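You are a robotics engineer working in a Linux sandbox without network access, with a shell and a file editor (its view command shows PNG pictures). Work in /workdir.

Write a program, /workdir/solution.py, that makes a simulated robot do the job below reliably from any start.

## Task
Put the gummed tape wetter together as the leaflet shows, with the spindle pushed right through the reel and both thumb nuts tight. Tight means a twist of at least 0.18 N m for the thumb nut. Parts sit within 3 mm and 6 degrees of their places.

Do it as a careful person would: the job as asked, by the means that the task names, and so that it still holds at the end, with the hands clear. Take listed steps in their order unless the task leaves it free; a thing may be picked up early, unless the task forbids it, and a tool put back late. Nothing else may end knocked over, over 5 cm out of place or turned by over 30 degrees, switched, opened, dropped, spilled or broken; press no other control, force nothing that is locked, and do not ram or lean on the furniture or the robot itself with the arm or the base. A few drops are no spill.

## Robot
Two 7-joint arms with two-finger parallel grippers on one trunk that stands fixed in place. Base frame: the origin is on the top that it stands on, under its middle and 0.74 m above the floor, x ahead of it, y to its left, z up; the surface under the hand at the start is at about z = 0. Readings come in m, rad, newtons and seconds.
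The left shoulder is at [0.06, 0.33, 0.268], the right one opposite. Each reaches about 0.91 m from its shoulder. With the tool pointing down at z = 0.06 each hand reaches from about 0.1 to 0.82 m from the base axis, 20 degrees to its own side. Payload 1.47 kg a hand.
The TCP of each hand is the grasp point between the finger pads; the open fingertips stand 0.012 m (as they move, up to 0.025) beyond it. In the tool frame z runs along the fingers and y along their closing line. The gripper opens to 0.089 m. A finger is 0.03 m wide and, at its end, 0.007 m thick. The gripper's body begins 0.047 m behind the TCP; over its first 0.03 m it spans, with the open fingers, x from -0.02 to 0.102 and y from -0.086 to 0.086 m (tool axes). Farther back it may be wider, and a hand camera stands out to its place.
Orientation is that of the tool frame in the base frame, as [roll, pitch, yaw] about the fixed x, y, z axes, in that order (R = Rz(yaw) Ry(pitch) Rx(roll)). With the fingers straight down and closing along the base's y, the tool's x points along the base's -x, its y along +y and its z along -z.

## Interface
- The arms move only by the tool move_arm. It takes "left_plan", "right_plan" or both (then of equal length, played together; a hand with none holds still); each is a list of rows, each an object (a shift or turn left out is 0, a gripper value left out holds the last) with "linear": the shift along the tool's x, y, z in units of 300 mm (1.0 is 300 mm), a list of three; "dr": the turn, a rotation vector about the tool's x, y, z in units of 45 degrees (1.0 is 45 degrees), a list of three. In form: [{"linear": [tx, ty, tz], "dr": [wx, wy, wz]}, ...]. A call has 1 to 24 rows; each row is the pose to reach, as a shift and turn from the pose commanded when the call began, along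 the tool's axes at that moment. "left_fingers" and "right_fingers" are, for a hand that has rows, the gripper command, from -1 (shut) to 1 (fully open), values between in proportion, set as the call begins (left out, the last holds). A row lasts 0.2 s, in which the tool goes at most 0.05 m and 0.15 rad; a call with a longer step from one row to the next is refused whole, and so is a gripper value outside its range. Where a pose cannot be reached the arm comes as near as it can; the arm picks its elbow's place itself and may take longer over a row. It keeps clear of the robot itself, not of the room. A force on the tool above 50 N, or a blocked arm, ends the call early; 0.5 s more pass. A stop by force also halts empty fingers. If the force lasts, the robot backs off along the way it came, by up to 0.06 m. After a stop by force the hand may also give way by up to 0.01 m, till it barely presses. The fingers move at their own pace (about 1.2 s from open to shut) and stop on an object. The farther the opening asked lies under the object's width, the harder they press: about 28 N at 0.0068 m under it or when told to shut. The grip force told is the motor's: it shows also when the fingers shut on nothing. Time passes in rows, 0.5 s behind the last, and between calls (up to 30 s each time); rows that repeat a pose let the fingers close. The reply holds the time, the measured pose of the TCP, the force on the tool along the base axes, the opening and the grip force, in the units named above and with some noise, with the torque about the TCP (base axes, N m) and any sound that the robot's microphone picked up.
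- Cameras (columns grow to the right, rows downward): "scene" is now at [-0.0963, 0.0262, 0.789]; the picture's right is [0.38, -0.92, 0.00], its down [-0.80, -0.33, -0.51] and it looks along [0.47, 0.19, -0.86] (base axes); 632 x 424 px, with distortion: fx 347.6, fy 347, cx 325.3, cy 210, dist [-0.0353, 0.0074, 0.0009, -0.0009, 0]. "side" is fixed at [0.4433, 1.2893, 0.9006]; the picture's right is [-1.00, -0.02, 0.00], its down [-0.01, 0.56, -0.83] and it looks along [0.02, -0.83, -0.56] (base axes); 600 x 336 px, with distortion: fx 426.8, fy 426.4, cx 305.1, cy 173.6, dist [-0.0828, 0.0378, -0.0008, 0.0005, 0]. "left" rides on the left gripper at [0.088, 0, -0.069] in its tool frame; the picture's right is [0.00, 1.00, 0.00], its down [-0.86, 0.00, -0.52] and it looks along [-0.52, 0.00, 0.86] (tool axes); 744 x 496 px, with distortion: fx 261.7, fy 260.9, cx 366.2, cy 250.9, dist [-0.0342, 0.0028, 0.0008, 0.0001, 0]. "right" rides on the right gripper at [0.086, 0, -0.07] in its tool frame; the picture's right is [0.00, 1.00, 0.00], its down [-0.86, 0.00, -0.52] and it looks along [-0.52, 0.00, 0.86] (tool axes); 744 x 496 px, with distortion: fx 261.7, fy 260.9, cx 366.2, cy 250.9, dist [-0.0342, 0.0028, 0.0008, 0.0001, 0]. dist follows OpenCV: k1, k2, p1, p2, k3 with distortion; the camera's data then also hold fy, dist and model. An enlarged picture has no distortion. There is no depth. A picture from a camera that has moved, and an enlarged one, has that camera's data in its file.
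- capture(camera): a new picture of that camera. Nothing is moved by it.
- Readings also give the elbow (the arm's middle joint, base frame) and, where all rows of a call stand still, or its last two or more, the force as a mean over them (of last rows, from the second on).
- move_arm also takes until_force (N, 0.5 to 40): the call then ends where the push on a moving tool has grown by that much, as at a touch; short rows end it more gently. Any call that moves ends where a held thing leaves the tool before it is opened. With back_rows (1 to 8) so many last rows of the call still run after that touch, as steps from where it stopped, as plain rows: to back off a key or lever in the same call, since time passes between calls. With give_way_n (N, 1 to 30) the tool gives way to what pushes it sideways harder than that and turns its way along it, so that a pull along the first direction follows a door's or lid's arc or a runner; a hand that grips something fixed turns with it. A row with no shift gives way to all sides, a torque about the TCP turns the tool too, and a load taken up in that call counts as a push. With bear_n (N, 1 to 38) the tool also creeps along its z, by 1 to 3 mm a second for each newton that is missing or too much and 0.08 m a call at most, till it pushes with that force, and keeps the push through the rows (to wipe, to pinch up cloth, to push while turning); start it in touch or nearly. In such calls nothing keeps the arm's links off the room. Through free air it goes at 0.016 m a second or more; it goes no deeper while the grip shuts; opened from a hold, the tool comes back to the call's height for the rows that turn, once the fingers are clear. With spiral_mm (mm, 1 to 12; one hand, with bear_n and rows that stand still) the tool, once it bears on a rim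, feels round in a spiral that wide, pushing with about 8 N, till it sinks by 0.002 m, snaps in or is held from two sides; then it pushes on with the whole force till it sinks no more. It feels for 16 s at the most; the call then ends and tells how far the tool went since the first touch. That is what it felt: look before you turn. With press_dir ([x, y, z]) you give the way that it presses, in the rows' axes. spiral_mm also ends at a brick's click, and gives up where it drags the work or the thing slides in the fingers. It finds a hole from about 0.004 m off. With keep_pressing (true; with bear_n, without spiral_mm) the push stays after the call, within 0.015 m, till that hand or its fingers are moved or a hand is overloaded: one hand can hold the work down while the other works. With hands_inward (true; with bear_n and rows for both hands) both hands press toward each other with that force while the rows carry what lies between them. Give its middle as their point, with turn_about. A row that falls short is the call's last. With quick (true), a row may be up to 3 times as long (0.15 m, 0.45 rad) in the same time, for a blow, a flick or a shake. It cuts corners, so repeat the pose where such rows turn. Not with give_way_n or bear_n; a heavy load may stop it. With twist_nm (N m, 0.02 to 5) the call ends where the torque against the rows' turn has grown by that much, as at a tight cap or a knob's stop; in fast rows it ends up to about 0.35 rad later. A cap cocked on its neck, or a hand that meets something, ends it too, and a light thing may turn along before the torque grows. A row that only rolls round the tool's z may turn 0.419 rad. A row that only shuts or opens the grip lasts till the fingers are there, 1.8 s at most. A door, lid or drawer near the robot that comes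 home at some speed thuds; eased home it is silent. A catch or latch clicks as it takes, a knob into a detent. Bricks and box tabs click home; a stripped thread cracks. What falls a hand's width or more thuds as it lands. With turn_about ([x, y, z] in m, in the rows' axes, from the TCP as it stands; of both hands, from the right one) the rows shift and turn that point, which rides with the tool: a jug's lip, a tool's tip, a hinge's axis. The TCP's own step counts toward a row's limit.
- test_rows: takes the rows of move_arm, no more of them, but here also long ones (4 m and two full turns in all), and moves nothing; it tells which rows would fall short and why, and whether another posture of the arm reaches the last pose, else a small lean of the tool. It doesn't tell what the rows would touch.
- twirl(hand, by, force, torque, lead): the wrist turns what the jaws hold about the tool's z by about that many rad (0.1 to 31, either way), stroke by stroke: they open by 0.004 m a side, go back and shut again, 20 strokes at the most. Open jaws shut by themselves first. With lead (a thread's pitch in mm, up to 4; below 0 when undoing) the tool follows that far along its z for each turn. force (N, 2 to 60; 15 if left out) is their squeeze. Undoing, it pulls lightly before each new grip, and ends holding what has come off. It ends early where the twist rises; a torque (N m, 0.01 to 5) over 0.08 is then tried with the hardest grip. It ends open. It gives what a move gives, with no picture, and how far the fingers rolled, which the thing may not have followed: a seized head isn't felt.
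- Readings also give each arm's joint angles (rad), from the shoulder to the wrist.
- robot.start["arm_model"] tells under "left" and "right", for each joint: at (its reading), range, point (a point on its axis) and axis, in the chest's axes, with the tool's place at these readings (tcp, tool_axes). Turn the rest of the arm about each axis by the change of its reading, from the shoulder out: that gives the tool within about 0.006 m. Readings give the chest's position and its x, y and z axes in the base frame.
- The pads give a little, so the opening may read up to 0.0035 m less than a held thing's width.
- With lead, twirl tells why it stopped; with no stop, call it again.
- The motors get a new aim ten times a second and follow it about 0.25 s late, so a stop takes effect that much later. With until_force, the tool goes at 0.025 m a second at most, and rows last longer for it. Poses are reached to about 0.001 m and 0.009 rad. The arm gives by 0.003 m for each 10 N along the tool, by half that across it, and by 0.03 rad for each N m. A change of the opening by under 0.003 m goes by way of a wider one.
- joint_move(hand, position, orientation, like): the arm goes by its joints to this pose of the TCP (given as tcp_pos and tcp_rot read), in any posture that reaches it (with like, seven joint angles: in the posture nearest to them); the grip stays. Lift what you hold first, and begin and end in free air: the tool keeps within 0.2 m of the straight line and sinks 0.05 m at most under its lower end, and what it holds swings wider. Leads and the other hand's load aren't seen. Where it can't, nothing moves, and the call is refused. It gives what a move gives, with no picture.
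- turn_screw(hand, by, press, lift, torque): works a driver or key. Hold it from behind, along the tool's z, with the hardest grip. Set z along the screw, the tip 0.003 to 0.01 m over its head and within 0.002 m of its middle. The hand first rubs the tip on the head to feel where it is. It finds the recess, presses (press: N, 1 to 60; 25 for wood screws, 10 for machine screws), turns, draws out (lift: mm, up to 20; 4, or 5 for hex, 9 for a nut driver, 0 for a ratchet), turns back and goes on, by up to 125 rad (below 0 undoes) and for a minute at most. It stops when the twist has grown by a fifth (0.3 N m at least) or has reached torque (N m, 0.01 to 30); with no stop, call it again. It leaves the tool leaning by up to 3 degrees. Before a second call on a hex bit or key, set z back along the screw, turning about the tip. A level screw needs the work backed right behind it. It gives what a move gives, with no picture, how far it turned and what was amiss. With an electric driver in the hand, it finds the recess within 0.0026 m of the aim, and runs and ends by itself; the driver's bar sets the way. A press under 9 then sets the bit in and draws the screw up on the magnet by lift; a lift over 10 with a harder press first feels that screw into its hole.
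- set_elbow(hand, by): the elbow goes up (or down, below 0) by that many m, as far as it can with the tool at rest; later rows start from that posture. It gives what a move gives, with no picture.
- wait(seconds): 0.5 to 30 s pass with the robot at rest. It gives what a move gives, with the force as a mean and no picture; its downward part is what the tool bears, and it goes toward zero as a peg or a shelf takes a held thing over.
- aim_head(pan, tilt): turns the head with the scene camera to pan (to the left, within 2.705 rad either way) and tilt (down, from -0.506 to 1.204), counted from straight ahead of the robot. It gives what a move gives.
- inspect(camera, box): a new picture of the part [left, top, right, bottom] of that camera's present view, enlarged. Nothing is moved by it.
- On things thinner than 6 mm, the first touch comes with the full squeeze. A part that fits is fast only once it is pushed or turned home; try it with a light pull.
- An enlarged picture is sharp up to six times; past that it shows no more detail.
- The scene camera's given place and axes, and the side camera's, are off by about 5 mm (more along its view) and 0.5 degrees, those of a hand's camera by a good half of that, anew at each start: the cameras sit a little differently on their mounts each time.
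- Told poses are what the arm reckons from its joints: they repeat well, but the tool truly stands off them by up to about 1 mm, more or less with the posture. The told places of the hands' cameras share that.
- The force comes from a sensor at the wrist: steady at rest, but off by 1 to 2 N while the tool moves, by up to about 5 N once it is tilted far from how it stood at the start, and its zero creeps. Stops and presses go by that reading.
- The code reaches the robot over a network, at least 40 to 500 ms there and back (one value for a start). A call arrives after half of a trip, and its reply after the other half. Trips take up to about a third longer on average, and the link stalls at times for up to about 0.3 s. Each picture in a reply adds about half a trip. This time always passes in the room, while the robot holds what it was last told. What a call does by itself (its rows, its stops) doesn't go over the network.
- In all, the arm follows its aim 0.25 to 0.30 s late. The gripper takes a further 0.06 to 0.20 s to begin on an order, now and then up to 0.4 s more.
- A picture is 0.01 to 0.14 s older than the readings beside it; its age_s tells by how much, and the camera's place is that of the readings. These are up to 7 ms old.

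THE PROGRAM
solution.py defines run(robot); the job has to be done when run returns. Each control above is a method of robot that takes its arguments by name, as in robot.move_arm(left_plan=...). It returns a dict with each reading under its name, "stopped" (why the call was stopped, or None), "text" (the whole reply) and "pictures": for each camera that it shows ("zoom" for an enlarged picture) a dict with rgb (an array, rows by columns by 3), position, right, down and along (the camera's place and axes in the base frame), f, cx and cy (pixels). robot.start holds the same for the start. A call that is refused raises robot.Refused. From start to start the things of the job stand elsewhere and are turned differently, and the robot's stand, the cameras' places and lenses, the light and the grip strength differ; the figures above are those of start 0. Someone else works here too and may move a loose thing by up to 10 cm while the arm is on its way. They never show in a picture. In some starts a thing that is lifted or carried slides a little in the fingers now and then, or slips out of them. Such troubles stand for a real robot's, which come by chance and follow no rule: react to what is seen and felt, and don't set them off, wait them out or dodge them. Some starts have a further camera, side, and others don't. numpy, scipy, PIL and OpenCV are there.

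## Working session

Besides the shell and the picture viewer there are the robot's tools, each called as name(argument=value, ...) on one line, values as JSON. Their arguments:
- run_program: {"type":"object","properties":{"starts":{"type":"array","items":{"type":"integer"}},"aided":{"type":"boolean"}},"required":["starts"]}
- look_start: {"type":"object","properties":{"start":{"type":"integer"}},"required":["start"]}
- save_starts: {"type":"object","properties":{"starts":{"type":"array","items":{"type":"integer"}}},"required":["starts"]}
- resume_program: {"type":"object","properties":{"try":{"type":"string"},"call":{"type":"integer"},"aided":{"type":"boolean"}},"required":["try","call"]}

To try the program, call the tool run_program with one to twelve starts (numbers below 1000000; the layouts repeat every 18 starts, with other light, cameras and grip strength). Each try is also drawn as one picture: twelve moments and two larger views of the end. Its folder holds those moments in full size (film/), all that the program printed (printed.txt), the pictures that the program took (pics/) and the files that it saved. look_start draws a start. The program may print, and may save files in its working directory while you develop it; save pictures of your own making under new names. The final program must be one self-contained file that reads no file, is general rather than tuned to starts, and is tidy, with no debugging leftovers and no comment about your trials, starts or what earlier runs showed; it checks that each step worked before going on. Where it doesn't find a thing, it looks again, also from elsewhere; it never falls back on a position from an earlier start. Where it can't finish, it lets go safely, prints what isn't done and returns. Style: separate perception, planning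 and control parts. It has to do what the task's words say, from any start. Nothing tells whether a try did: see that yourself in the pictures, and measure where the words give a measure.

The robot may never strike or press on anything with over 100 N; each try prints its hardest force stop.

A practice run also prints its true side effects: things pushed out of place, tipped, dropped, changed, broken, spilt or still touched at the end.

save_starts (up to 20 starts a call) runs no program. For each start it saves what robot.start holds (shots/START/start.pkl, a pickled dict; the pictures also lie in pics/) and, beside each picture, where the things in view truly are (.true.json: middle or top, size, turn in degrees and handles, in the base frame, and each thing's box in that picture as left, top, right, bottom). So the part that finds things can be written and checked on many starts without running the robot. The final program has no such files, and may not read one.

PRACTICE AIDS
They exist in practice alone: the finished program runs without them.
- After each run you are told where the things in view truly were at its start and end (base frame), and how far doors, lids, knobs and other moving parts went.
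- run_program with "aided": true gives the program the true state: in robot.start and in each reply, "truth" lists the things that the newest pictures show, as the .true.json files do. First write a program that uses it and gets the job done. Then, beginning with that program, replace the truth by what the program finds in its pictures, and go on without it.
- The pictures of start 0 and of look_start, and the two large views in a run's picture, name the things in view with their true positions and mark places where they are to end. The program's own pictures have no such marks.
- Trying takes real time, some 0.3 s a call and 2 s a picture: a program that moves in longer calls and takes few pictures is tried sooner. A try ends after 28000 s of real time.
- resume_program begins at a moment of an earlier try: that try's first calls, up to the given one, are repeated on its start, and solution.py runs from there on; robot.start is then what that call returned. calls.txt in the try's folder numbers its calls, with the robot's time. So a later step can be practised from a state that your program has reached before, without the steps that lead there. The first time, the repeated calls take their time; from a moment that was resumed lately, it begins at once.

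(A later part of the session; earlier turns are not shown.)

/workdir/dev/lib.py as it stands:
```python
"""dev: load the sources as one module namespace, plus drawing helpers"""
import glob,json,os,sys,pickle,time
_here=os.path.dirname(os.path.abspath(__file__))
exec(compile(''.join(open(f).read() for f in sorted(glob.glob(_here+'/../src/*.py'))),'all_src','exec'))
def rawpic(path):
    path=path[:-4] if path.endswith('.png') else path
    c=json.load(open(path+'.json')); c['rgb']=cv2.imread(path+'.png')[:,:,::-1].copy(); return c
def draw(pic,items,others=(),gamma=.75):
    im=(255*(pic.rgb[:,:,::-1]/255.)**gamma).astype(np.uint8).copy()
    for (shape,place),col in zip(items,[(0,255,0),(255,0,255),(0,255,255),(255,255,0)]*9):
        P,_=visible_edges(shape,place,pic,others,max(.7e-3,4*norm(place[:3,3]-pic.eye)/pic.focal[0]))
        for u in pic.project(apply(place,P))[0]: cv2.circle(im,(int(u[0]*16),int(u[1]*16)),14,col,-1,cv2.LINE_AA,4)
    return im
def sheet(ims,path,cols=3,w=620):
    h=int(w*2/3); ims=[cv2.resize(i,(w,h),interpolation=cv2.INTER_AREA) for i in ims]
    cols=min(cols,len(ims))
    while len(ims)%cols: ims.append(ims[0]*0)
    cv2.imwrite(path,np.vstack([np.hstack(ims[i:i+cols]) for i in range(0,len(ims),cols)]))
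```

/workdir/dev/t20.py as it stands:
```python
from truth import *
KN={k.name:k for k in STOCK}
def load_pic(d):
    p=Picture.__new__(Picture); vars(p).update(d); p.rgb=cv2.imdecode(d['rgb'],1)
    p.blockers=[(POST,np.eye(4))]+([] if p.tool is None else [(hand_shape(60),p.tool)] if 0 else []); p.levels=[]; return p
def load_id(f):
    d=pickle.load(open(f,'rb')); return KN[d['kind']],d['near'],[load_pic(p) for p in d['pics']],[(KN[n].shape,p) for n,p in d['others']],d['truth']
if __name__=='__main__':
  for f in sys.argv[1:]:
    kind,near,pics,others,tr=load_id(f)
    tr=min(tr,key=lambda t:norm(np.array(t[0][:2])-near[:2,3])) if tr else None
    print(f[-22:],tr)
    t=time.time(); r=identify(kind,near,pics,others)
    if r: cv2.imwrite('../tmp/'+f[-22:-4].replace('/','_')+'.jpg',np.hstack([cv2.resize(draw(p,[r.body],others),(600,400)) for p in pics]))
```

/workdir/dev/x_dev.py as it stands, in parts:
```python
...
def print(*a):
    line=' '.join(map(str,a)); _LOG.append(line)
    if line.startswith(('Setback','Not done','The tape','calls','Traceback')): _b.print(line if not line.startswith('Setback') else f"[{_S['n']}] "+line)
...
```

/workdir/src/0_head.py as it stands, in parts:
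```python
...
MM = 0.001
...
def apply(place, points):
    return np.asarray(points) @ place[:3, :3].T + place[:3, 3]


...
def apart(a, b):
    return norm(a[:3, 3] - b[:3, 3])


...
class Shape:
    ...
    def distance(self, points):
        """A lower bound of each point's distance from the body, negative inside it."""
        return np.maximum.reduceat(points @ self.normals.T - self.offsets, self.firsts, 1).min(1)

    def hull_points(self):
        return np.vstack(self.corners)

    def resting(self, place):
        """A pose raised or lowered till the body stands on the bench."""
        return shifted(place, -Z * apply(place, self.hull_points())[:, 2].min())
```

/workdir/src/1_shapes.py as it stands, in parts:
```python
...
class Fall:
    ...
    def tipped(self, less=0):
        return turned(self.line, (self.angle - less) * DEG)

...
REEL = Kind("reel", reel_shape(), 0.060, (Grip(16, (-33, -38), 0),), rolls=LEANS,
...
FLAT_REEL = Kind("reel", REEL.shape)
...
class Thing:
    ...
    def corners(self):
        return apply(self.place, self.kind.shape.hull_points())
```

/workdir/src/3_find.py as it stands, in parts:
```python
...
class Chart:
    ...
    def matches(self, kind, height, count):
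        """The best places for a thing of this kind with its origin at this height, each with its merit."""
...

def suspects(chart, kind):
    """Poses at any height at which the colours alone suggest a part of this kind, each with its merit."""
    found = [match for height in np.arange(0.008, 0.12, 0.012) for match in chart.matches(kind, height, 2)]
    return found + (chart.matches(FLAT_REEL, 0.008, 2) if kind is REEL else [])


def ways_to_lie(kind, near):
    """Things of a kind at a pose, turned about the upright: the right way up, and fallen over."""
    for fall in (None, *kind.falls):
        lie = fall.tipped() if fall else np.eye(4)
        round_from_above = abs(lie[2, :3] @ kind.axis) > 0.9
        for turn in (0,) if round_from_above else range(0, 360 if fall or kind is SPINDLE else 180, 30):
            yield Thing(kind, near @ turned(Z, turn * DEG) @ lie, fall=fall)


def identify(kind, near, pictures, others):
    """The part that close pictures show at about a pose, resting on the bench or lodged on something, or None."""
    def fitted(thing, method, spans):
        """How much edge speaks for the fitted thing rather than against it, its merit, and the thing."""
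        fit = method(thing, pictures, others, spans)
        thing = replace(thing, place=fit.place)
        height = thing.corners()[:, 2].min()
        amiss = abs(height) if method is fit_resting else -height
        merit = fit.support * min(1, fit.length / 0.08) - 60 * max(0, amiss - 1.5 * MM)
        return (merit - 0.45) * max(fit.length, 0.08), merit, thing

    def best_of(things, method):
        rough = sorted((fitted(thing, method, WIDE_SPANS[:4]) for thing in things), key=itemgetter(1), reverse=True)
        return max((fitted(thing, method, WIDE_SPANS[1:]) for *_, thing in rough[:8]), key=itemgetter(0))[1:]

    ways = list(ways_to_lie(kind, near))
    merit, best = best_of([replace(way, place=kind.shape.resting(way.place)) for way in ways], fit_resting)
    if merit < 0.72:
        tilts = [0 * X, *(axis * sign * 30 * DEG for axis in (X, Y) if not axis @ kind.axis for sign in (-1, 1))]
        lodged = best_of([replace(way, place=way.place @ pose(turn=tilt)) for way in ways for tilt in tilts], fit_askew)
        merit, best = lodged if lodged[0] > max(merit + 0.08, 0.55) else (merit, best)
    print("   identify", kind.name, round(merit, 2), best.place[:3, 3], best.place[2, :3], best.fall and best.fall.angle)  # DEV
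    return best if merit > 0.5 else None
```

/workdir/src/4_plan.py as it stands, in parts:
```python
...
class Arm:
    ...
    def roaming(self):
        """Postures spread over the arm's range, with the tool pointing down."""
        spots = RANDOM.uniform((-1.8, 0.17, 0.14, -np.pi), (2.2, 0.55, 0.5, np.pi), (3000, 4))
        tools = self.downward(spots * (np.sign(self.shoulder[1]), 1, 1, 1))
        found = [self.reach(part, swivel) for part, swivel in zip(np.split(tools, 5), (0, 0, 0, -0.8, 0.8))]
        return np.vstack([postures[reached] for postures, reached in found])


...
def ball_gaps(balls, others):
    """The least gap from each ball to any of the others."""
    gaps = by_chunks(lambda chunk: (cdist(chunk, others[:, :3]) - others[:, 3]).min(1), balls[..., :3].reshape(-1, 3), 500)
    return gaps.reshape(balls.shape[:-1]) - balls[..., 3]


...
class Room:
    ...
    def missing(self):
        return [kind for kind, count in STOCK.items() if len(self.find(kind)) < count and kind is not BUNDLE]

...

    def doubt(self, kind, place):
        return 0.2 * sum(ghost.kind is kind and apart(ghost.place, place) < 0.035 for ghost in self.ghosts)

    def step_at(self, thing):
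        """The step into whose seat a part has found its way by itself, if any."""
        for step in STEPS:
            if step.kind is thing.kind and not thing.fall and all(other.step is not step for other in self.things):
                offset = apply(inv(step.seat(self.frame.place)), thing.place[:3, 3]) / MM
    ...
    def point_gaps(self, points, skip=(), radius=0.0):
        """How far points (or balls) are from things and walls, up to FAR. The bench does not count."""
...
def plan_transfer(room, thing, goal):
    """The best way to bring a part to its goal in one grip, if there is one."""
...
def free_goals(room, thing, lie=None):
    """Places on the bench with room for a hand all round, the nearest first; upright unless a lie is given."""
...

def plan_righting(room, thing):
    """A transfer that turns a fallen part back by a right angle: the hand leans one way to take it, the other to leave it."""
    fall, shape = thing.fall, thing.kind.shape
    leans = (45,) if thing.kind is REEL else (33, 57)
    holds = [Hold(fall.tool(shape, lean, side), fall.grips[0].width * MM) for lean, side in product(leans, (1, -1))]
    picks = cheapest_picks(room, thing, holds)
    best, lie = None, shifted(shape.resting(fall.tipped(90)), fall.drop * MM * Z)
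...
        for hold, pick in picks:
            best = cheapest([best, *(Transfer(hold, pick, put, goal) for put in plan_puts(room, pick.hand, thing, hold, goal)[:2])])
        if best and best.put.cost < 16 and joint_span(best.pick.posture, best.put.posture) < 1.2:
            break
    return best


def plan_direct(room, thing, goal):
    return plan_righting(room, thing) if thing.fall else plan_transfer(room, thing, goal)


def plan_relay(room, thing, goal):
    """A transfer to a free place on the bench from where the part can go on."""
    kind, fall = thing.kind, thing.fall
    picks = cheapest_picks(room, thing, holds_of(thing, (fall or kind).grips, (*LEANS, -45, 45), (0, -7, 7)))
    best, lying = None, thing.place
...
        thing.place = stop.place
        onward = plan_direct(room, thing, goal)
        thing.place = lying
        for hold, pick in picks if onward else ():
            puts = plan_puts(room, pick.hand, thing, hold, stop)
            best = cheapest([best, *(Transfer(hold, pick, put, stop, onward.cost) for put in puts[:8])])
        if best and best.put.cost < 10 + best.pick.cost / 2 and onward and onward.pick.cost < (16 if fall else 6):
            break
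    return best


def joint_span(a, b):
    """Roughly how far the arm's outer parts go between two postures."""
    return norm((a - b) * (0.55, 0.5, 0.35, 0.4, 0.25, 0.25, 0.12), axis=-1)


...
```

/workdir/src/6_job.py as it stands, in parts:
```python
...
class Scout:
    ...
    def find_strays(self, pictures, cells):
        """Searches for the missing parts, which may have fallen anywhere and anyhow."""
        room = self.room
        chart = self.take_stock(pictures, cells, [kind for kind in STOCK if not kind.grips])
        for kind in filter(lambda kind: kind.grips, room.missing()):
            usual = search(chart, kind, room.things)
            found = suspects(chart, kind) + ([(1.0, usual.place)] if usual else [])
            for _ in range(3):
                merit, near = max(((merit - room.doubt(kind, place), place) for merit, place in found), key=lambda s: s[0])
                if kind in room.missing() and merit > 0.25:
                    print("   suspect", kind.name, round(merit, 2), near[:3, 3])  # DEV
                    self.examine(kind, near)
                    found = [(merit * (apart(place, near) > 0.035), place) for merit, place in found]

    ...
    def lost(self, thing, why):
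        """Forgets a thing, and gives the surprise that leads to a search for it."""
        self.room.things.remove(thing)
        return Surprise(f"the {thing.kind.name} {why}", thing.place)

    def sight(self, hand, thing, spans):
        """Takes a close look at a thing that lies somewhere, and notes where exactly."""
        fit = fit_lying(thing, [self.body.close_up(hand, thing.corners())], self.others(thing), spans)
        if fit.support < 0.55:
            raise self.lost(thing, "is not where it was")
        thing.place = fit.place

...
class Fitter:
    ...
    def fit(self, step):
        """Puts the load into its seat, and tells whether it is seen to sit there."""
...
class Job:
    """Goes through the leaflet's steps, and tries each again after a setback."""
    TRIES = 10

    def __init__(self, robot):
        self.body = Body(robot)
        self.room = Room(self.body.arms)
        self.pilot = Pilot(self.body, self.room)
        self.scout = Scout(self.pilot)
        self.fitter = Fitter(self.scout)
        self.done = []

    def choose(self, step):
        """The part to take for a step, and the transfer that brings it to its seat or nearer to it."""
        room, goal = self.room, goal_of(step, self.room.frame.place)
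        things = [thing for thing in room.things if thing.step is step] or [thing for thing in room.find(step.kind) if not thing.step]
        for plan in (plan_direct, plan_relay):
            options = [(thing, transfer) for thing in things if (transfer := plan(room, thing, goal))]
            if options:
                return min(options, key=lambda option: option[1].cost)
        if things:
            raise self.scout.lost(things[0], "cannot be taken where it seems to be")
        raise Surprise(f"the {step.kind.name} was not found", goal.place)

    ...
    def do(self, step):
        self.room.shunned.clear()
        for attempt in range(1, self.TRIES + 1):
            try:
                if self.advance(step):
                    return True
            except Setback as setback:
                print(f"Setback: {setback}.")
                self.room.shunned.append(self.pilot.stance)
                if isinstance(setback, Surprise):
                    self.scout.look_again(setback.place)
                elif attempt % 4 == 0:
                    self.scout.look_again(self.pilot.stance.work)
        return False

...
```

```bash
cd /workdir/dev; cat > t23.py <<'EOF'
from truth import *
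R=[]
for f in glob.glob('../runs/02[16789]_*/jm.txt'):
    for l in open(f):
        if not l.strip(): continue
        j=eval(l); R.append((*j['to'],abs(np.array(j['got'])-j['to']).max(),f[8:11] in('026','021')))
R=np.array(R); d=R[:,7]; print(len(R),(d>.2).sum(),'normal runs',int(R[:,8].sum()),int(R[d>.2,8].sum()))
for name,v,bins in (('j6',R[:,5],(0,1.4,1.7,1.9,2,2.1,2.3,3)),('j2',R[:,1],(-2,-1.3,-1.1,-.95,-.6,0,.5,2)),('|j5|',abs(R[:,4]),(0,.1,.3,.6,1,3))):
    print(name,[(a,int(m.sum()),int((d[m]>.2).sum())) for a,b in zip(bins,bins[1:]) for m in [(v>=a)&(v<b)]])
m=(d>.2)&(R[:,5]<2); print(R[m][:12,:9].round(2))
EOF
OMP_NUM_THREADS=1 python t23.py
```

```text
2848 91 normal runs 991 38
j6 [(0, 2068, 75), (1.4, 514, 1), (1.7, 156, 0), (1.9, 57, 0), (2, 19, 1), (2.1, 18, 2), (2.3, 15, 12)]
j2 [(-2, 32, 6), (-1.3, 110, 7), (-1.1, 177, 2), (-0.95, 567, 0), (-0.6, 860, 13), (0, 769, 63), (0.5, 333, 0)]
|j5| [(0, 2500, 76), (0.1, 111, 1), (0.3, 96, 1), (0.6, 117, 13), (1, 24, 0)]
[[-0.49 -0.03  0.    1.84  0.    1.33 -1.96  0.31  0.  ]
 [-0.6   0.    0.    1.8   0.    1.34  1.93  0.22  0.  ]
 [ 0.74 -0.02  0.    2.17  0.    0.99  0.04  0.48  0.  ]
 [-0.87  0.    0.    1.8  -0.    1.34  1.57  0.52  1.  ]
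 [-0.87  0.    0.    1.8   0.    1.34 -2.36  0.21  1.  ]
 [ 0.44  0.    0.    1.8   0.    1.34 -0.78  0.41  1.  ]
 [ 0.72 -0.03  0.    2.28 -0.    0.89  1.51  0.22  1.  ]
 [ 0.47  0.    0.    1.83  0.    1.31  1.04  0.2   1.  ]
 [ 0.81 -0.01  0.    2.3   0.    0.84  0.04  0.38  1.  ]
 [ 1.52  0.    0.    2.32  0.    0.82 -0.69  0.39  1.  ]
 [ 0.44  0.    0.    1.8   0.    1.34  2.36  0.44  1.  ]
 [ 1.39  0.04  0.    1.96  0.    1.14 -1.37  0.24  1.  ]]
```

```bash
cd /workdir; python - <<'EOF'
p='src/3_find.py'; s=open(p).read()
a=s.index('def suspects'); b=s.index('def ways_to_lie')
s=s[:a]+'''def suspects(chart, kind):
    """Poses at any height at which the colours alone suggest a part of this kind, each with its merit."""
    found = [match for height in np.arange(0.008, 0.11, 0.012) for match in chart.matches(kind, height, 3)]
    return found + (chart.matches(FLAT_REEL, 0.008, 2) if kind is REEL else [])


'''+s[b:]
s=s.replace('''        height = thing.corners()[:, 2].min()
        amiss = abs(height) if method is fit_resting else -height
        merit = fit.support * min(1, fit.length / 0.08) - 60 * max(0, amiss - 1.5 * MM)
        return (merit - 0.45) * max(fit.length, 0.08), merit, thing
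''','''        corners = thing.corners()
        amiss = abs(corners[:, 2].min())
        if method is fit_askew and corners[:, 2].min() > 0:
            amiss = min([amiss, *(shape.distance(apply(inv(place), corners)).min() - 0.01 for shape, place in others)])
        merit = fit.support * min(1, fit.length / enough) - 60 * max(0, amiss - 1.5 * MM)
        return (merit - 0.45) * max(fit.length, enough), merit, thing
''')
s=s.replace('''    ways = list(ways_to_lie(kind, near))
''','''    ways, enough = list(ways_to_lie(kind, near)), 3.2 * norm(np.ptp(kind.shape.hull_points(), axis=0)) + 0.04
''')
s=s.replace("max(merit + 0.08, 0.55)","max(merit + 0.08, 0.62)").replace("return best if merit > 0.5 else None","return best if merit > (0.62 if best.fall else 0.53) else None")
open(p,'w').write(s)

p='src/4_plan.py'; s=open(p).read()
s=s.replace('''        """Postures spread over the arm's range, with the tool pointing down."""''','''        """Postures spread over the arm's range, with the tool pointing down and the wrist not bent far back."""''')
s=s.replace("return np.vstack([postures[reached] for postures, reached in found])","return np.vstack([postures[reached & (postures[:, 5] < 1.9)] for postures, reached in found])")
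s=s.replace('''    def doubt(self, kind, place):
        return 0.2 * sum(ghost.kind is kind and apart(ghost.place, place) < 0.035 for ghost in self.ghosts)
''','''    def doubt(self, kind, place):
        """How much speaks against a part lying at a pose: off the bench, in the air, or looked for there in vain."""
        spot = place[None, :3, 3]
        in_the_air = spot[0, 2] - kind.rest > 0.015 and self.point_gaps(spot)[0] > 0.02 + kind.rest
        astray = norm(self.spots - spot * (1, 1, 0), axis=1).min() > 0.06 or ball_gaps(np.c_[spot, 0], self.fixed)[0] < 0.01
        return in_the_air + astray + 0.25 * sum(ghost.kind is kind and apart(ghost.place, place) < 0.035 for ghost in self.ghosts)
''')
s=s.replace('def plan_righting(room, thing):','def plan_righting(room, thing, most=48):')
s=s.replace('''    for goal in islice(free_goals(room, thing, lie), 48 if picks else 0):
        for hold, pick in picks:''','''    for count, goal in enumerate(islice(free_goals(room, thing, lie), most if picks else 0)):
        for hold, pick in picks[:4]:''')
s=s.replace("        if best and best.put.cost < 16 and joint_span(best.pick.posture, best.put.posture) < 1.2:","        if best and best.put.cost + 4 * joint_span(best.pick.posture, best.put.posture) < 16 + count / 2:")
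s=s.replace("    for stop in islice(free_goals(room, thing, fall and kind.shape.resting(fall.tipped())), 24 if picks else 0):","    stops = free_goals(room, thing, fall and kind.shape.resting(fall.tipped()))\n    for count, stop in enumerate(islice(stops, 24 if picks else 0)):")
s=s.replace("        onward = plan_direct(room, thing, goal)\n","        onward = plan_righting(room, thing, 6) if fall else plan_transfer(room, thing, goal)\n")
s=s.replace("        if best and best.put.cost < 10 + best.pick.cost / 2 and onward and onward.pick.cost < (16 if fall else 6):","        if best and best.put.cost < 10 + best.pick.cost / 2 and onward and onward.pick.cost < 6 + (10 + 2 * count) * bool(fall):")
open(p,'w').write(s)

p='src/6_job.py'; s=open(p).read()
s=s.replace("if kind in room.missing() and merit > 0.25:","if kind in room.missing() and merit > 0.3:")
s=s.replace('''        if fit.support < 0.55:
            raise self.lost(thing, "is not where it was")''','''        if fit.support < 0.55 or apply(fit.place, thing.kind.shape.hull_points())[:, 2].min() < -6 * MM:
            raise self.lost(thing, "is not where it was")''')
s=s.replace("    TRIES = 10\n","    TRIES, SEARCHES = 14, 3    # for each step; for parts that are nowhere to be seen or cannot be taken\n")
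s=s.replace('''        if things:
            raise self.scout.lost(things[0], "cannot be taken where it seems to be")''','''        self.searches += 1
        if things:
            raise self.scout.lost(things[0], "cannot be taken where it seems to be")''')
s=s.replace("        self.done = []\n","        self.done, self.searches = [], 0\n")
s=s.replace('''        self.room.shunned.clear()
''','''        self.room.shunned, self.searches = [], 0
''')
s=s.replace('''                self.room.shunned.append(self.pilot.stance)
''','''                if self.searches > self.SEARCHES:
                    break
                self.room.shunned.append(self.pilot.stance)
''')
open(p,'w').write(s)
EOF
cd dev; cat > t24.py <<'EOF'
from t20 import *
import io,contextlib
for f in sys.argv[1:]:
    kind,near,pics,others,tr=load_id(f)
    tr=min(tr,key=lambda t:norm(np.array(t[0])-near[:3,3])); real=norm(np.array(tr[0][:2])-near[:2,3])<.04
    o=io.StringIO()
    with contextlib.redirect_stdout(o): r=identify(kind,near,pics,others)
    m=o.getvalue().split('[')[0].split()[-1]
    print(f[8:11]+f[17]+f[-8:-4].strip('id/'),kind.name[-4:],'real' if real else 'ghost',m,(r.fall.angle if r.fall else 0,tr[2]) if r else None,end=' | ',flush=True)
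EOF
G=$(grep -A1 -E "^   identify thumb nut 0.(4[0-9]|5[0-9]|6[0-9]|7[0-9]) " ../runs/029_start3/log.txt | grep -oE "identify[0-9]+" | sed 's/identify//' | xargs printf "../runs/029_start3/id%02d.pkl "); (OMP_NUM_THREADS=1 python t24.py $G > ../tmp/a.txt 2>&1 &); OMP_NUM_THREADS=1 python t24.py ../runs/029_start0/id*.pkl ../runs/028_start5/id0[1-6].pkl ../runs/027_start5/id0[2-6].pkl ../runs/027_start0/id0[147].pkl; sleep 20; echo; cat ../tmp/a.txt
```

```text
029001 reel real 0.83 (0, 2) | 029002  nut real 0.73 (0, 0) | 029003  nut real 0.81 (0, 0) | 029004  nut real 0.81 (180, 180) | 029005  nut real 0.92 (90, 90) | 029006  nut real 0.84 (0, 0) | 029007  nut real 0.85 (180, 180) | 029008  nut real 0.94 (90, 90) | 029009  nut real 0.88 (90, 90) | 029010  nut real 0.94 (0, 0) | 028501 reel real 0.75 (0, 25) | 028502 ough real 0.71 (0, 0) | 028503 ough real 0.74 (180, 180) | 028504 ough real 0.84 (90, 90) | 028505 ough real 0.82 (0, 0) | 028506  nut real 0.64 (0, 0) | 027502  bar real 0.66 (0, 0) | 027503  bar real 0.79 (0, 0) | 027504  bar real 0.85 (0, 0) | 027505  nut real 0.84 (180, 180) | 027506  nut real 0.76 (180, 180) | 027001 ough real 0.85 (0, 0) | 027004  nut real 0.94 (90, 90) | 027007  nut real 0.95 (90, 90) | 
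029312  nut ghost 0.24 None | 029330  nut ghost 0.38 None | 029348  nut ghost 0.0 None | 029351  nut ghost 0.06 None | 029368  nut ghost 0.49 None | 029374  nut ghost 0.0 None | 029379  nut ghost 0.0 None | 029387  nut ghost 0.42 None | 0293101  nut ghost 0.54 None | 0293114  nut ghost 0.44 None | 0293131  nut ghost 0.45 None | 0293141  nut ghost 0.64 (90, 0) | 
```

```bash
cd /workdir; ls; cat build.sh; wc -l src/*.py; ls runs | tail -8
```

```text
build.sh
dev
pics
runs
shots
solution.py
src
start0
tmp
#!/bin/bash
# build.sh [final | VERBOSE SAVE [extra files]]
cd /workdir
cat src/*.py > solution.py
if [ "$1" != final ]; then
  echo -e "\nVERBOSE=${1:-1}\nSAVE=${2:-1}" >> solution.py; cat dev/x_dev.py "${@:3}" >> solution.py
else
  sed -i '/# DEV$/d' solution.py
fi
python -c "import ast;ast.parse(open('solution.py').read())" && wc -l solution.py
   189 src/0_head.py
   265 src/1_shapes.py
   233 src/2_fit.py
   234 src/3_find.py
   661 src/4_plan.py
   121 src/5_body.py
   544 src/6_job.py
  2247 total
026_start70
026_start78
027_start0
027_start5
028_start3
028_start5
029_start0
029_start3
```

```bash
cd /workdir; cat src/0_head.py src/1_shapes.py
```

```text
"""Puts the gummed tape wetter together as its leaflet shows.

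The file has five parts: geometry, the shapes of things, perception, planning and control.
Poses are 4 x 4 matrices in the base frame, lengths are in metres, except that shapes are
drawn in millimetres.
"""
from contextlib import suppress
from dataclasses import dataclass, replace
from functools import cached_property, lru_cache, partial
from itertools import islice, product
from operator import itemgetter

import cv2
import numpy as np
from numpy.linalg import inv, norm
from scipy.spatial import cKDTree
from scipy.spatial.distance import cdist
from scipy.spatial.transform import Rotation

MM = 0.001
DEG = np.pi / 180
HANDS = ("left", "right")
X, Y, Z = np.eye(3)


class Setback(Exception):
    """Something did not work out; it may be tried again in another way."""


class Surprise(Setback):
    """The room is not as it was thought to be; it has to be looked at again, round a pose first."""

    def __init__(self, message, place):
        super().__init__(message)
        self.place = place


# =============================================================================================
# Geometry
# =============================================================================================

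def pose(position=(0, 0, 0), turn=(0, 0, 0)):
    """The pose at a position, turned by a rotation vector."""
    result = np.eye(4)
    result[:3, :3] = cv2.Rodrigues(np.asarray(turn, float))[0]
    result[:3, 3] = position
    return result


def turned(axis, angle):
    return pose(turn=np.asarray(axis) * angle)


def shifted(place, by):
    """A pose moved along the base axes."""
    return pose(by) @ place


def apply(place, points):
    return np.asarray(points) @ place[:3, :3].T + place[:3, 3]


def rotvec(place):
    return Rotation.from_matrix(place[:3, :3]).as_rotvec()


def yaw_of(place):
    return np.arctan2(-place[0, 1], place[1, 1])


def levelled(place):
    """A pose laid flat on the bench."""
    return pose((*place[:2, 3], 0), Z * yaw_of(place))


def unit(vectors):
    return vectors / (norm(vectors, axis=-1, keepdims=True) + 1e-12)


def angle_between(a, b):
    return np.arccos(np.clip(unit(a) @ unit(b), -1, 1))


def apart(a, b):
    return norm(a[:3, 3] - b[:3, 3])


def grid(*axes):
    """All combinations of the given values, one to a row."""
    return np.stack(np.meshgrid(*axes, indexing="ij"), -1).reshape(-1, len(axes)).astype(float)


def by_chunks(function, rows, size=1500):
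    """Applies a function to many rows, a few at a time, to keep the arrays on the way small."""
    return np.concatenate([function(chunk) for chunk in np.array_split(rows, len(rows) // size + 1)])


class Shape:
    """A rigid body: convex solids that hide and obstruct, and the edges that pictures show of it."""

    def __init__(self):
        self.normals, self.offsets, self.firsts = np.zeros((0, 3)), np.zeros(0), []
        self.corners = []
        self.edges = np.zeros((0, 2, 3))
        self.cones = []

    def solid(self, normals, offsets, corners):
        self.firsts.append(len(self.offsets))
        self.normals = np.vstack([self.normals, normals])
        self.offsets = np.r_[self.offsets, np.asarray(offsets) * MM]
        self.corners.append(np.asarray(corners) * MM)
        return self

    def line(self, points, closed=False):
        points = np.asarray(points, float) * MM
        edges = np.stack([points, np.roll(points, -1, 0)], 1)
        self.edges = np.vstack([self.edges, edges if closed else edges[:-1]])
        return self

    def ring(self, centre, radius, axis, sides=24):
        angles = np.arange(sides) * 2 * np.pi / sides
        across = np.cross(axis, X)
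        return self.line(centre + radius * (np.outer(np.cos(angles), X) + np.outer(np.sin(angles), across)), True)

    def box(self, xs, ys, zs, edges=True):
        low, high = np.sort([xs, ys, zs], 1).T
        if edges:
            plan = [(xs[0], ys[0]), (xs[1], ys[0]), (xs[1], ys[1]), (xs[0], ys[1])]
            for z in zs:
                self.line([(x, y, z) for x, y in plan], True)
            for x, y in plan:
                self.line([(x, y, z) for z in zs])
        return self.solid(np.vstack([np.eye(3), -np.eye(3)]), np.r_[high, -low], grid(xs, ys, zs))

    def revolve(self, profile, centre=(0, 0, 0), axis=Y, sides=24):
        """A turned body from (station along the axis, radius) pairs."""
        centre = np.asarray(centre, float)
        angles = np.arange(sides) * 2 * np.pi / sides
        radial = np.outer(np.cos(angles), X) + np.outer(np.sin(angles), np.cross(axis, X))
        for station, radius in profile:
            self.ring(centre + station * axis, radius, axis, sides)
        for (s0, r0), (s1, r1) in zip(profile, profile[1:]):
            if s1 > s0:
                ends = centre + s0 * axis, centre + s1 * axis
                rims = ends[0] + r0 * radial, ends[1] + r1 * radial
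                normals = unit(radial - axis * (r1 - r0) / (s1 - s0))
                offsets = np.r_[(normals * rims[0]).sum(1), -ends[0] @ axis, ends[1] @ axis]
                self.solid(np.vstack([normals, -axis, axis]), offsets, np.vstack(rims))
                self.cones.append((ends[0] * MM, r0 * MM, ends[1] * MM, r1 * MM))
        return self

    def outline(self, eye, step):
        """Points on the edges and on the limbs of turned surfaces, with their directions."""
        edges = [self.edges]
        for start, r0, end, r1 in self.cones:
            axis = unit(end - start)
            along = (eye - start) @ axis
            outward = eye - start - along * axis
            cosine = (r0 + (r1 - r0) * along / norm(end - start)) / (norm(outward) + 1e-9)
            if abs(cosine) < 1:
                for sine in np.sqrt(1 - cosine ** 2) * np.array([-1, 1]):
                    radial = cosine * unit(outward) + sine * np.cross(axis, unit(outward))
                    edges.append([[start + r0 * radial, end + r1 * radial]])
        edges = np.vstack(edges)
        spans = edges[:, 1] - edges[:, 0]
        ends = np.cumsum(norm(spans, axis=1))
        stations = np.arange(step / 2, ends[-1], step)
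        index = np.searchsorted(ends, stations)
        directions = unit(spans[index])
        return edges[index, 1] - directions * (ends[index] - stations)[:, None], directions

    def hides(self, points, eye, grow=0.0):
        """Which points lie behind or inside a solid, seen from the eye."""
        closing = (eye - points) @ self.normals.T + 1e-12
        crossing = (self.offsets + grow - points @ self.normals.T) / closing
        enter = np.maximum.reduceat(np.where(closing < 0, crossing, 0), self.firsts, 1)
        leave = np.minimum.reduceat(np.where(closing > 0, crossing, 1), self.firsts, 1)
        return (np.maximum(enter, 0) < np.minimum(leave, 1)).any(1)

    def distance(self, points):
        """A lower bound of each point's distance from the body, negative inside it."""
        return np.maximum.reduceat(points @ self.normals.T - self.offsets, self.firsts, 1).min(1)

    def hull_points(self):
        return np.vstack(self.corners)

    def resting(self, place):
        """A pose raised or lowered till the body stands on the bench."""
        return shifted(place, -Z * apply(place, self.hull_points())[:, 2].min())


# =============================================================================================
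# The shapes of things (millimetres)
# =============================================================================================
# The frame's origin lies under its middle, with x from the reel toward the tear bar. The parts
# have their origins in their middles, and whatever is round has its axis along y.

REEL_X, BORE_Z, CHEEK_Y = -110.2, 75.0, 14.0
SLOTS = ((-12.0, 55.6), (40.0, 37.7), (92.0, 55.6))
FLOOR_Z, WALL_Z = 12.0, 85.6
BED_X, BED_Z, STUD_Y, STUD_Z = 147.0, 49.5, 31.0, 65.0
SHOULDER_Y, AXLE_R = 4.0, 3.8


def frame_shape():
    shape = Shape().box((-174.6, 174.6), (-49.6, 49.6), (0.5, FLOOR_Z))
    shape.box((BED_X - 9.8, BED_X + 9.8), (-18, 18), (FLOOR_Z, 47.4))
    profile = [(-32, FLOOR_Z), (-32, WALL_Z - 3.5), (-28.5, WALL_Z)]
    for x, z in SLOTS:
        profile += [(x - 8.1, WALL_Z), (x - 4.55, WALL_Z - 3.5), (x - 4.55, z),
                    (x + 4.55, z), (x + 4.55, WALL_Z - 3.5), (x + 8.1, WALL_Z)]
    profile += [(104.3, WALL_Z), (107.8, WALL_Z - 3.5), (107.8, FLOOR_Z)]
    cheek = [(-26, FLOOR_Z), (-26, 92), (-24.8, 94.8), (-22, 96), (22, 96), (24.8, 94.8), (26, 92), (26, FLOOR_Z)]
    for side in (-1, 1):
        for y in (10 * side, CHEEK_Y * side):
            shape.line([(REEL_X + x, y, z) for x, z in cheek], True)
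            shape.ring((REEL_X, y, BORE_Z), 9.8, Y)
        shape.box((REEL_X - 26, REEL_X + 26), (10 * side, CHEEK_Y * side), (0, 96), False)
        shape.box((REEL_X + 31.2 * side, REEL_X + 42.8 * side), (-9.7, 9.7), (FLOOR_Z, 19.4))
        wall = 23.4 * side, 28.2 * side
        for y in wall:
            shape.line([(x, y, z) for x, z in profile], True)
        start = -32
        for x, z in SLOTS:
            shape.box((start, x - 4.55), wall, (0, WALL_Z), False).box((x - 6, x + 6), wall, (0, z), False)
            start = x + 4.55
        shape.box((start, 107.8), wall, (0, WALL_Z), False)
        shape.box((BED_X - 11.7, BED_X + 11.7), (18.2 * side, 43.8 * side), (FLOOR_Z, BED_Z))
        shape.revolve([(BED_Z, 3), (STUD_Z - 1, 3), (STUD_Z, 2)], (BED_X, STUD_Y * side, 0), Z, 12)
    return shape


def roller_shape(radius):
    half = [(16.3, radius), (17, radius - 0.7), (17, 6), (20.5, 6), (22.4, AXLE_R), (34, AXLE_R)]
    return Shape().revolve([(-y, r) for y, r in half[::-1]] + half)


def reel_shape():
    return Shape().revolve([(-8, 60), (8, 60)], sides=64).ring((0, -8, 0), 11.2, Y).ring((0, 8, 0), 11.2, Y)


def spindle_shape():
    return Shape().revolve([(-46, 10.3), (-44, 12.3), (2.8, 12.3), (SHOULDER_Y, 9.3), (35.6, 9.3), (46, 5)])


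def trough_shape():
    shape = Shape().box((-27, 27), (-21.5, 21.5), (-11, -9), False)
    for x, y, z in ((27.9, 22.5, 10.3), (25.4, 20, 10.3), (27.9, 22.5, -10)):
        shape.line([(sx * (x - a), sy * (y - 3 + a), z) for sx, sy, cuts in
                    ((1, 1, (0, 3)), (-1, 1, (3, 0)), (-1, -1, (0, 3)), (1, -1, (3, 0))) for a in cuts], True)
    for side in (-1, 1):
        shape.box((25.4 * side, 27.9 * side), (-20, 20), (-10, 10.3), False)
        shape.box((-25.4, 25.4), (20 * side, 22.5 * side), (-10, 10.3), False)
    return shape


def bar_shape():
    shape = Shape().box((-12, 12), (-45, 45), (-4.5, 4.5))
    for y, z in product((-STUD_Y, STUD_Y), (-4.5, 4.5)):
        shape.ring((0, y, z), 3.8, Z)
    return shape


def nut_shape():
    shape = Shape().revolve([(-7.5, 7), (-2.6, 7), (-2.6, 12.6), (7.5, 12.6)], axis=Z)
    shape.edges, shape.cones = shape.edges[:0], []
    for z, radius in ((7.5, 12.85), (7.5, 3.35), (-2.6, 12.85), (-7.5, 7.1), (-7.5, 3.35)):
        shape.ring((0, 0, z), radius, Z)
    return shape


def leaflet_shape():
    foot, top = (-95, 1), (50, 265)
    corners = [(x, *foot) for x in (-210, 210)] + [(x, *top) for x in (210, -210)]
    front = unit(np.array([0, foot[1] - top[1], top[0] - foot[0]]))
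    shape = Shape().line(corners, True)
    return shape.solid([X, -X, Y, Z, -Z, front], [210, 210, 96.5, 265, 0, front @ corners[0]], corners)


def holder_shape():
    return Shape().box((-95, 95), (-55, 55), (0.5, 8)).box((-60, 10), (10, 18), (8, 40)).box((-60, 10), (-18, -10), (8, 40))


def rack_shape():
    shape = Shape().box((-112, 112), (-35, 35), (0.5, 6))
    return shape.box((-110, 110), (23.5, 30), (6, 36)).box((-110, 110), (-30, -23.5), (6, 36))


def finger_reach(opening):
    """How far the fingertips stand beyond the TCP; the linkage pushes them out as they shut."""
    return 0.012 + 0.055 * (np.sqrt(1 - ((opening / 2 - 0.009) / 0.055) ** 2) - 0.764)


@lru_cache(None)
def hand_shape(opening_mm):
    """The gripper in the tool frame, without its camera."""
    tip = finger_reach(opening_mm * MM) / MM
    shape = Shape().box((-26, 33), (-53, 53), (-80, -46)).box((-38, 38), (-53, 53), (-185, -80))
    shape.box((-58, -30), (-16, 16), (-121, -81))
    for side in (-1, 1):
        def across(near, far):
            return side * (opening_mm / 2 + near), side * (opening_mm / 2 + far)
        shape.box((-15.5, 15.5), across(0, 7.5), (tip - 11, tip))
        shape.box((-16, 16), across(0, 14), (tip - 41, tip - 11))
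        shape.box((-15, 15), across(3, 22), (tip - 53, tip - 41))
        shape.box((-15, 15), across(3, 37), (tip - 63, tip - 53))
        shape.box((-14, 14), across(3, 53 - opening_mm / 9), (tip - 90, tip - 63))
    return shape


CAMERA_BODY = Shape().box((75, 112), (-17, 17), (-100, -62)).box((38, 80), (-7, 7), (-128, -92))
POST = Shape().revolve([(0, 52), (40, 52)], axis=Z).box((-100, 73), (-32, 32), (40, 112))
POLE = np.linspace((0, 0, 0.1, 0.022), (-0.17, 0, 0.75, 0.022), 24)    # as balls: x, y, z, radius
DOWN = np.diag([-1.0, 1.0, -1.0, 1.0])


@dataclass(frozen=True)
class Grip:
    """A way to take a part from above (millimetres and degrees)."""
    width: float                 # between the fingers
    depths: tuple                # how far the fingertips may go past the part's origin, the best first
    turn: float = 90             # of the closing line from the part's y
    along: float = 0             # where along the part's y

    def tool(self, pitch, depth, aside, height):
        """The tool's pose in the part's frame. A leaning finger grips by its lower corner, clear of the bench."""
        aside += pitch / 4.5 if abs(pitch) > 12 and not self.along else 0
        lowest_corner = 15.5 * np.sin(abs(pitch) * DEG) - aside * np.sin(pitch * DEG)
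        depth = min(depth, (height / MM - 2 - lowest_corner) / np.cos(pitch * DEG))
        return pose(Y * self.along * MM, Z * self.turn * DEG) @ DOWN @ turned(Y, pitch * DEG) \
            @ pose((aside * MM, 0, depth * MM - finger_reach(self.width * MM)))


@dataclass(frozen=True)
class Fall:
    """A way to lie after a fall, and how to turn the part back by a right angle (millimetres and degrees)."""
    angle: float                 # by which it is tipped about the closing line of its first grip
    grips: tuple                 # for taking it as it lies
    tips: tuple = (-3, -3)       # where the fingertips should come to turn it: over its origin before, and after
    drop: float = 0              # how far it may then be left over the bench
    along: float = 0             # where along the closing line it is held

    @property
    def line(self):
        return turned(Z, self.grips[0].turn * DEG)[:3, 1]

    def tipped(self, less=0):
        return turned(self.line, (self.angle - less) * DEG)

    def tool(self, shape, lean, side):
        """The tool's pose in the part's frame, with the fingers' corners clear of the bench before and after."""
        (*up, height), (*next_up, next_height) = (shape.resting(self.tipped(less))[2] for less in (0, 90))
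        sine, cosine = np.sin(lean * DEG), np.cos(lean * DEG)
        least = 1.4 + 15.5 * sine - height / MM, 1.4 + 15.5 * cosine - next_height / MM - self.drop
        tips = np.maximum(self.tips, least) @ (up, next_up) + self.along * self.line
        forward = -np.dot((cosine, sine), (up, next_up))
        tool = pose(tips * MM - forward * finger_reach(self.grips[0].width * MM))
        tool[:3, :3] = np.column_stack([np.cross(side * self.line, forward), side * self.line, forward])
        return tool


@dataclass(frozen=True, eq=False)
class Kind:
    """A kind of thing and, for a part, the ways to hold it."""
    name: str
    shape: Shape
    rest: float = 0.0            # height of its origin as it lies on the bench
    grips: tuple = ()            # the first is for fitting it, the others for getting it out of a tight spot
    flips: tuple = (0, 180)      # turns about the upright that leave it the same
    rolls: tuple = (0,)          # turns about its axis that are worth trying
    falls: tuple = ()

    @property
    def axis(self):
        """The axis about which the part is round, or zero."""
        return Y * (len(self.rolls) > 1) + Z * (len(self.flips) > 2)

    def alike(self, fallen=False):
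        """The turns that leave the part the same."""
        rolls = range(0, 360, 30) if fallen and self.axis[1] else self.rolls
        return np.array([turned(Z, flip * DEG) @ turned(Y, roll * DEG) for flip in self.flips for roll in rolls])


def roller_kind(name, radius, depths):
    grips = (Grip(2 * radius, depths), Grip(68, (4,), 0), Grip(2 * AXLE_R, (4,), 90, 39), Grip(2 * AXLE_R, (4,), 90, -39))
    return Kind(name, roller_shape(radius), radius * MM, grips, rolls=LEANS)


LEANS = (0, -6, 6, -12, 12, -20, 20, -30, 30)
FRAME = Kind("frame", frame_shape())
LEAFLET = Kind("leaflet", leaflet_shape())
HOLDER = Kind("reel holder", holder_shape())
RACK = Kind("roller rack", rack_shape())
BUNDLE = Kind("bundle", Shape().box((-119, 119), (-36, 36), (0.5, 32)))
REEL = Kind("reel", reel_shape(), 0.060, (Grip(16, (-33, -38), 0),), rolls=LEANS,
            falls=(Fall(90, (Grip(51, ()),), (12, -10.6), along=34.5),))    # the corner of one finger goes into the bore
FLAT_REEL = Kind("reel", REEL.shape)
SPINDLE = Kind("spindle", spindle_shape(), 0.0125, (Grip(24.6, (8, 4), 90, -25), Grip(18.6, (5,), 90, 21)), (0,), LEANS)
TROUGH = Kind("trough", trough_shape(), 0.011, (Grip(55.5, (2, -2)), Grip(45, (2, -2), 0)),
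              falls=(Fall(90, (Grip(55.5, (2, -8)),)), Fall(90, (Grip(45, (2, -8), 0),)),
                     Fall(180, (Grip(55.5, (2, -3)), Grip(45, (2, -3), 0)))))
WETTING = roller_kind("wetting roller", 20, (5, 4))
PRESSURE = roller_kind("pressure roller", 12, (7, 4))
GUIDE = roller_kind("guide roller", 9, (6, 4))
BAR = Kind("tear bar", bar_shape(), 0.0045, (Grip(24, (2.5, -0.5)), Grip(24, (2.5,), 90, 33), Grip(24, (2.5,), 90, -33)))
NUT = Kind("thumb nut", nut_shape(), 0.0075, (Grip(25.5, (4, 2), 0),), tuple(range(0, 360, 30)),
           falls=(Fall(90, (Grip(25.5, (4,), 0), Grip(15, (4, -1.5))), drop=3), Fall(180, (Grip(25.5, (4, 1), 0),), drop=6)))


@dataclass(frozen=True, eq=False)
class Step:
    """A step of the leaflet: a part, where it sits in the frame, and how it gets there."""
    kind: Kind
    at: tuple
    travel: float                # how far it goes in after the first touch is possible
    way_out: tuple = (0, 0, 1)
    push: float = 6.0            # N, at which it counts as stopped

    def seat(self, frame):
        return frame @ pose(np.array(self.at) * MM)


STEPS = (
    Step(REEL, (REEL_X, 0, FLOOR_Z + 60), 84),
    Step(SPINDLE, (REEL_X, -CHEEK_Y - SHOULDER_Y, BORE_Z), 42, (0, -1, 0), 12),
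    Step(TROUGH, (SLOTS[1][0], 0, FLOOR_Z + 11), 74),
    Step(WETTING, (SLOTS[1][0], 0, SLOTS[1][1] + AXLE_R), 50),
    Step(PRESSURE, (SLOTS[1][0], 0, SLOTS[1][1] + AXLE_R + 32), 18),
    Step(GUIDE, (SLOTS[0][0], 0, SLOTS[0][1] + AXLE_R), 32),
    Step(GUIDE, (SLOTS[2][0], 0, SLOTS[2][1] + AXLE_R), 32),
    Step(BAR, (BED_X, 0, BED_Z + 4.5), 15.5),
    Step(NUT, (BED_X, -STUD_Y, BED_Z + 16.5), 6.5),
    Step(NUT, (BED_X, STUD_Y, BED_Z + 16.5), 6.5),
)


LEAFLET_TOP, REEL_TOP = 0.27, 0.13    # m: the tallest thing on the bench, and the next
STOCK = {FRAME: 1, LEAFLET: 1, HOLDER: 1, RACK: 1, BUNDLE: 1, REEL: 1,
         TROUGH: 1, SPINDLE: 1, BAR: 1, WETTING: 1, PRESSURE: 1, GUIDE: 2, NUT: 2}


@dataclass(eq=False)
class Thing:
    kind: Kind
    place: np.ndarray
    step: Step = None            # the step that has put it into the frame
    fall: Fall = None            # how it lies, if not the right way up

    @property
    def body(self):
        return self.kind.shape, self.place

    def corners(self):
        return apply(self.place, self.kind.shape.hull_points())
```

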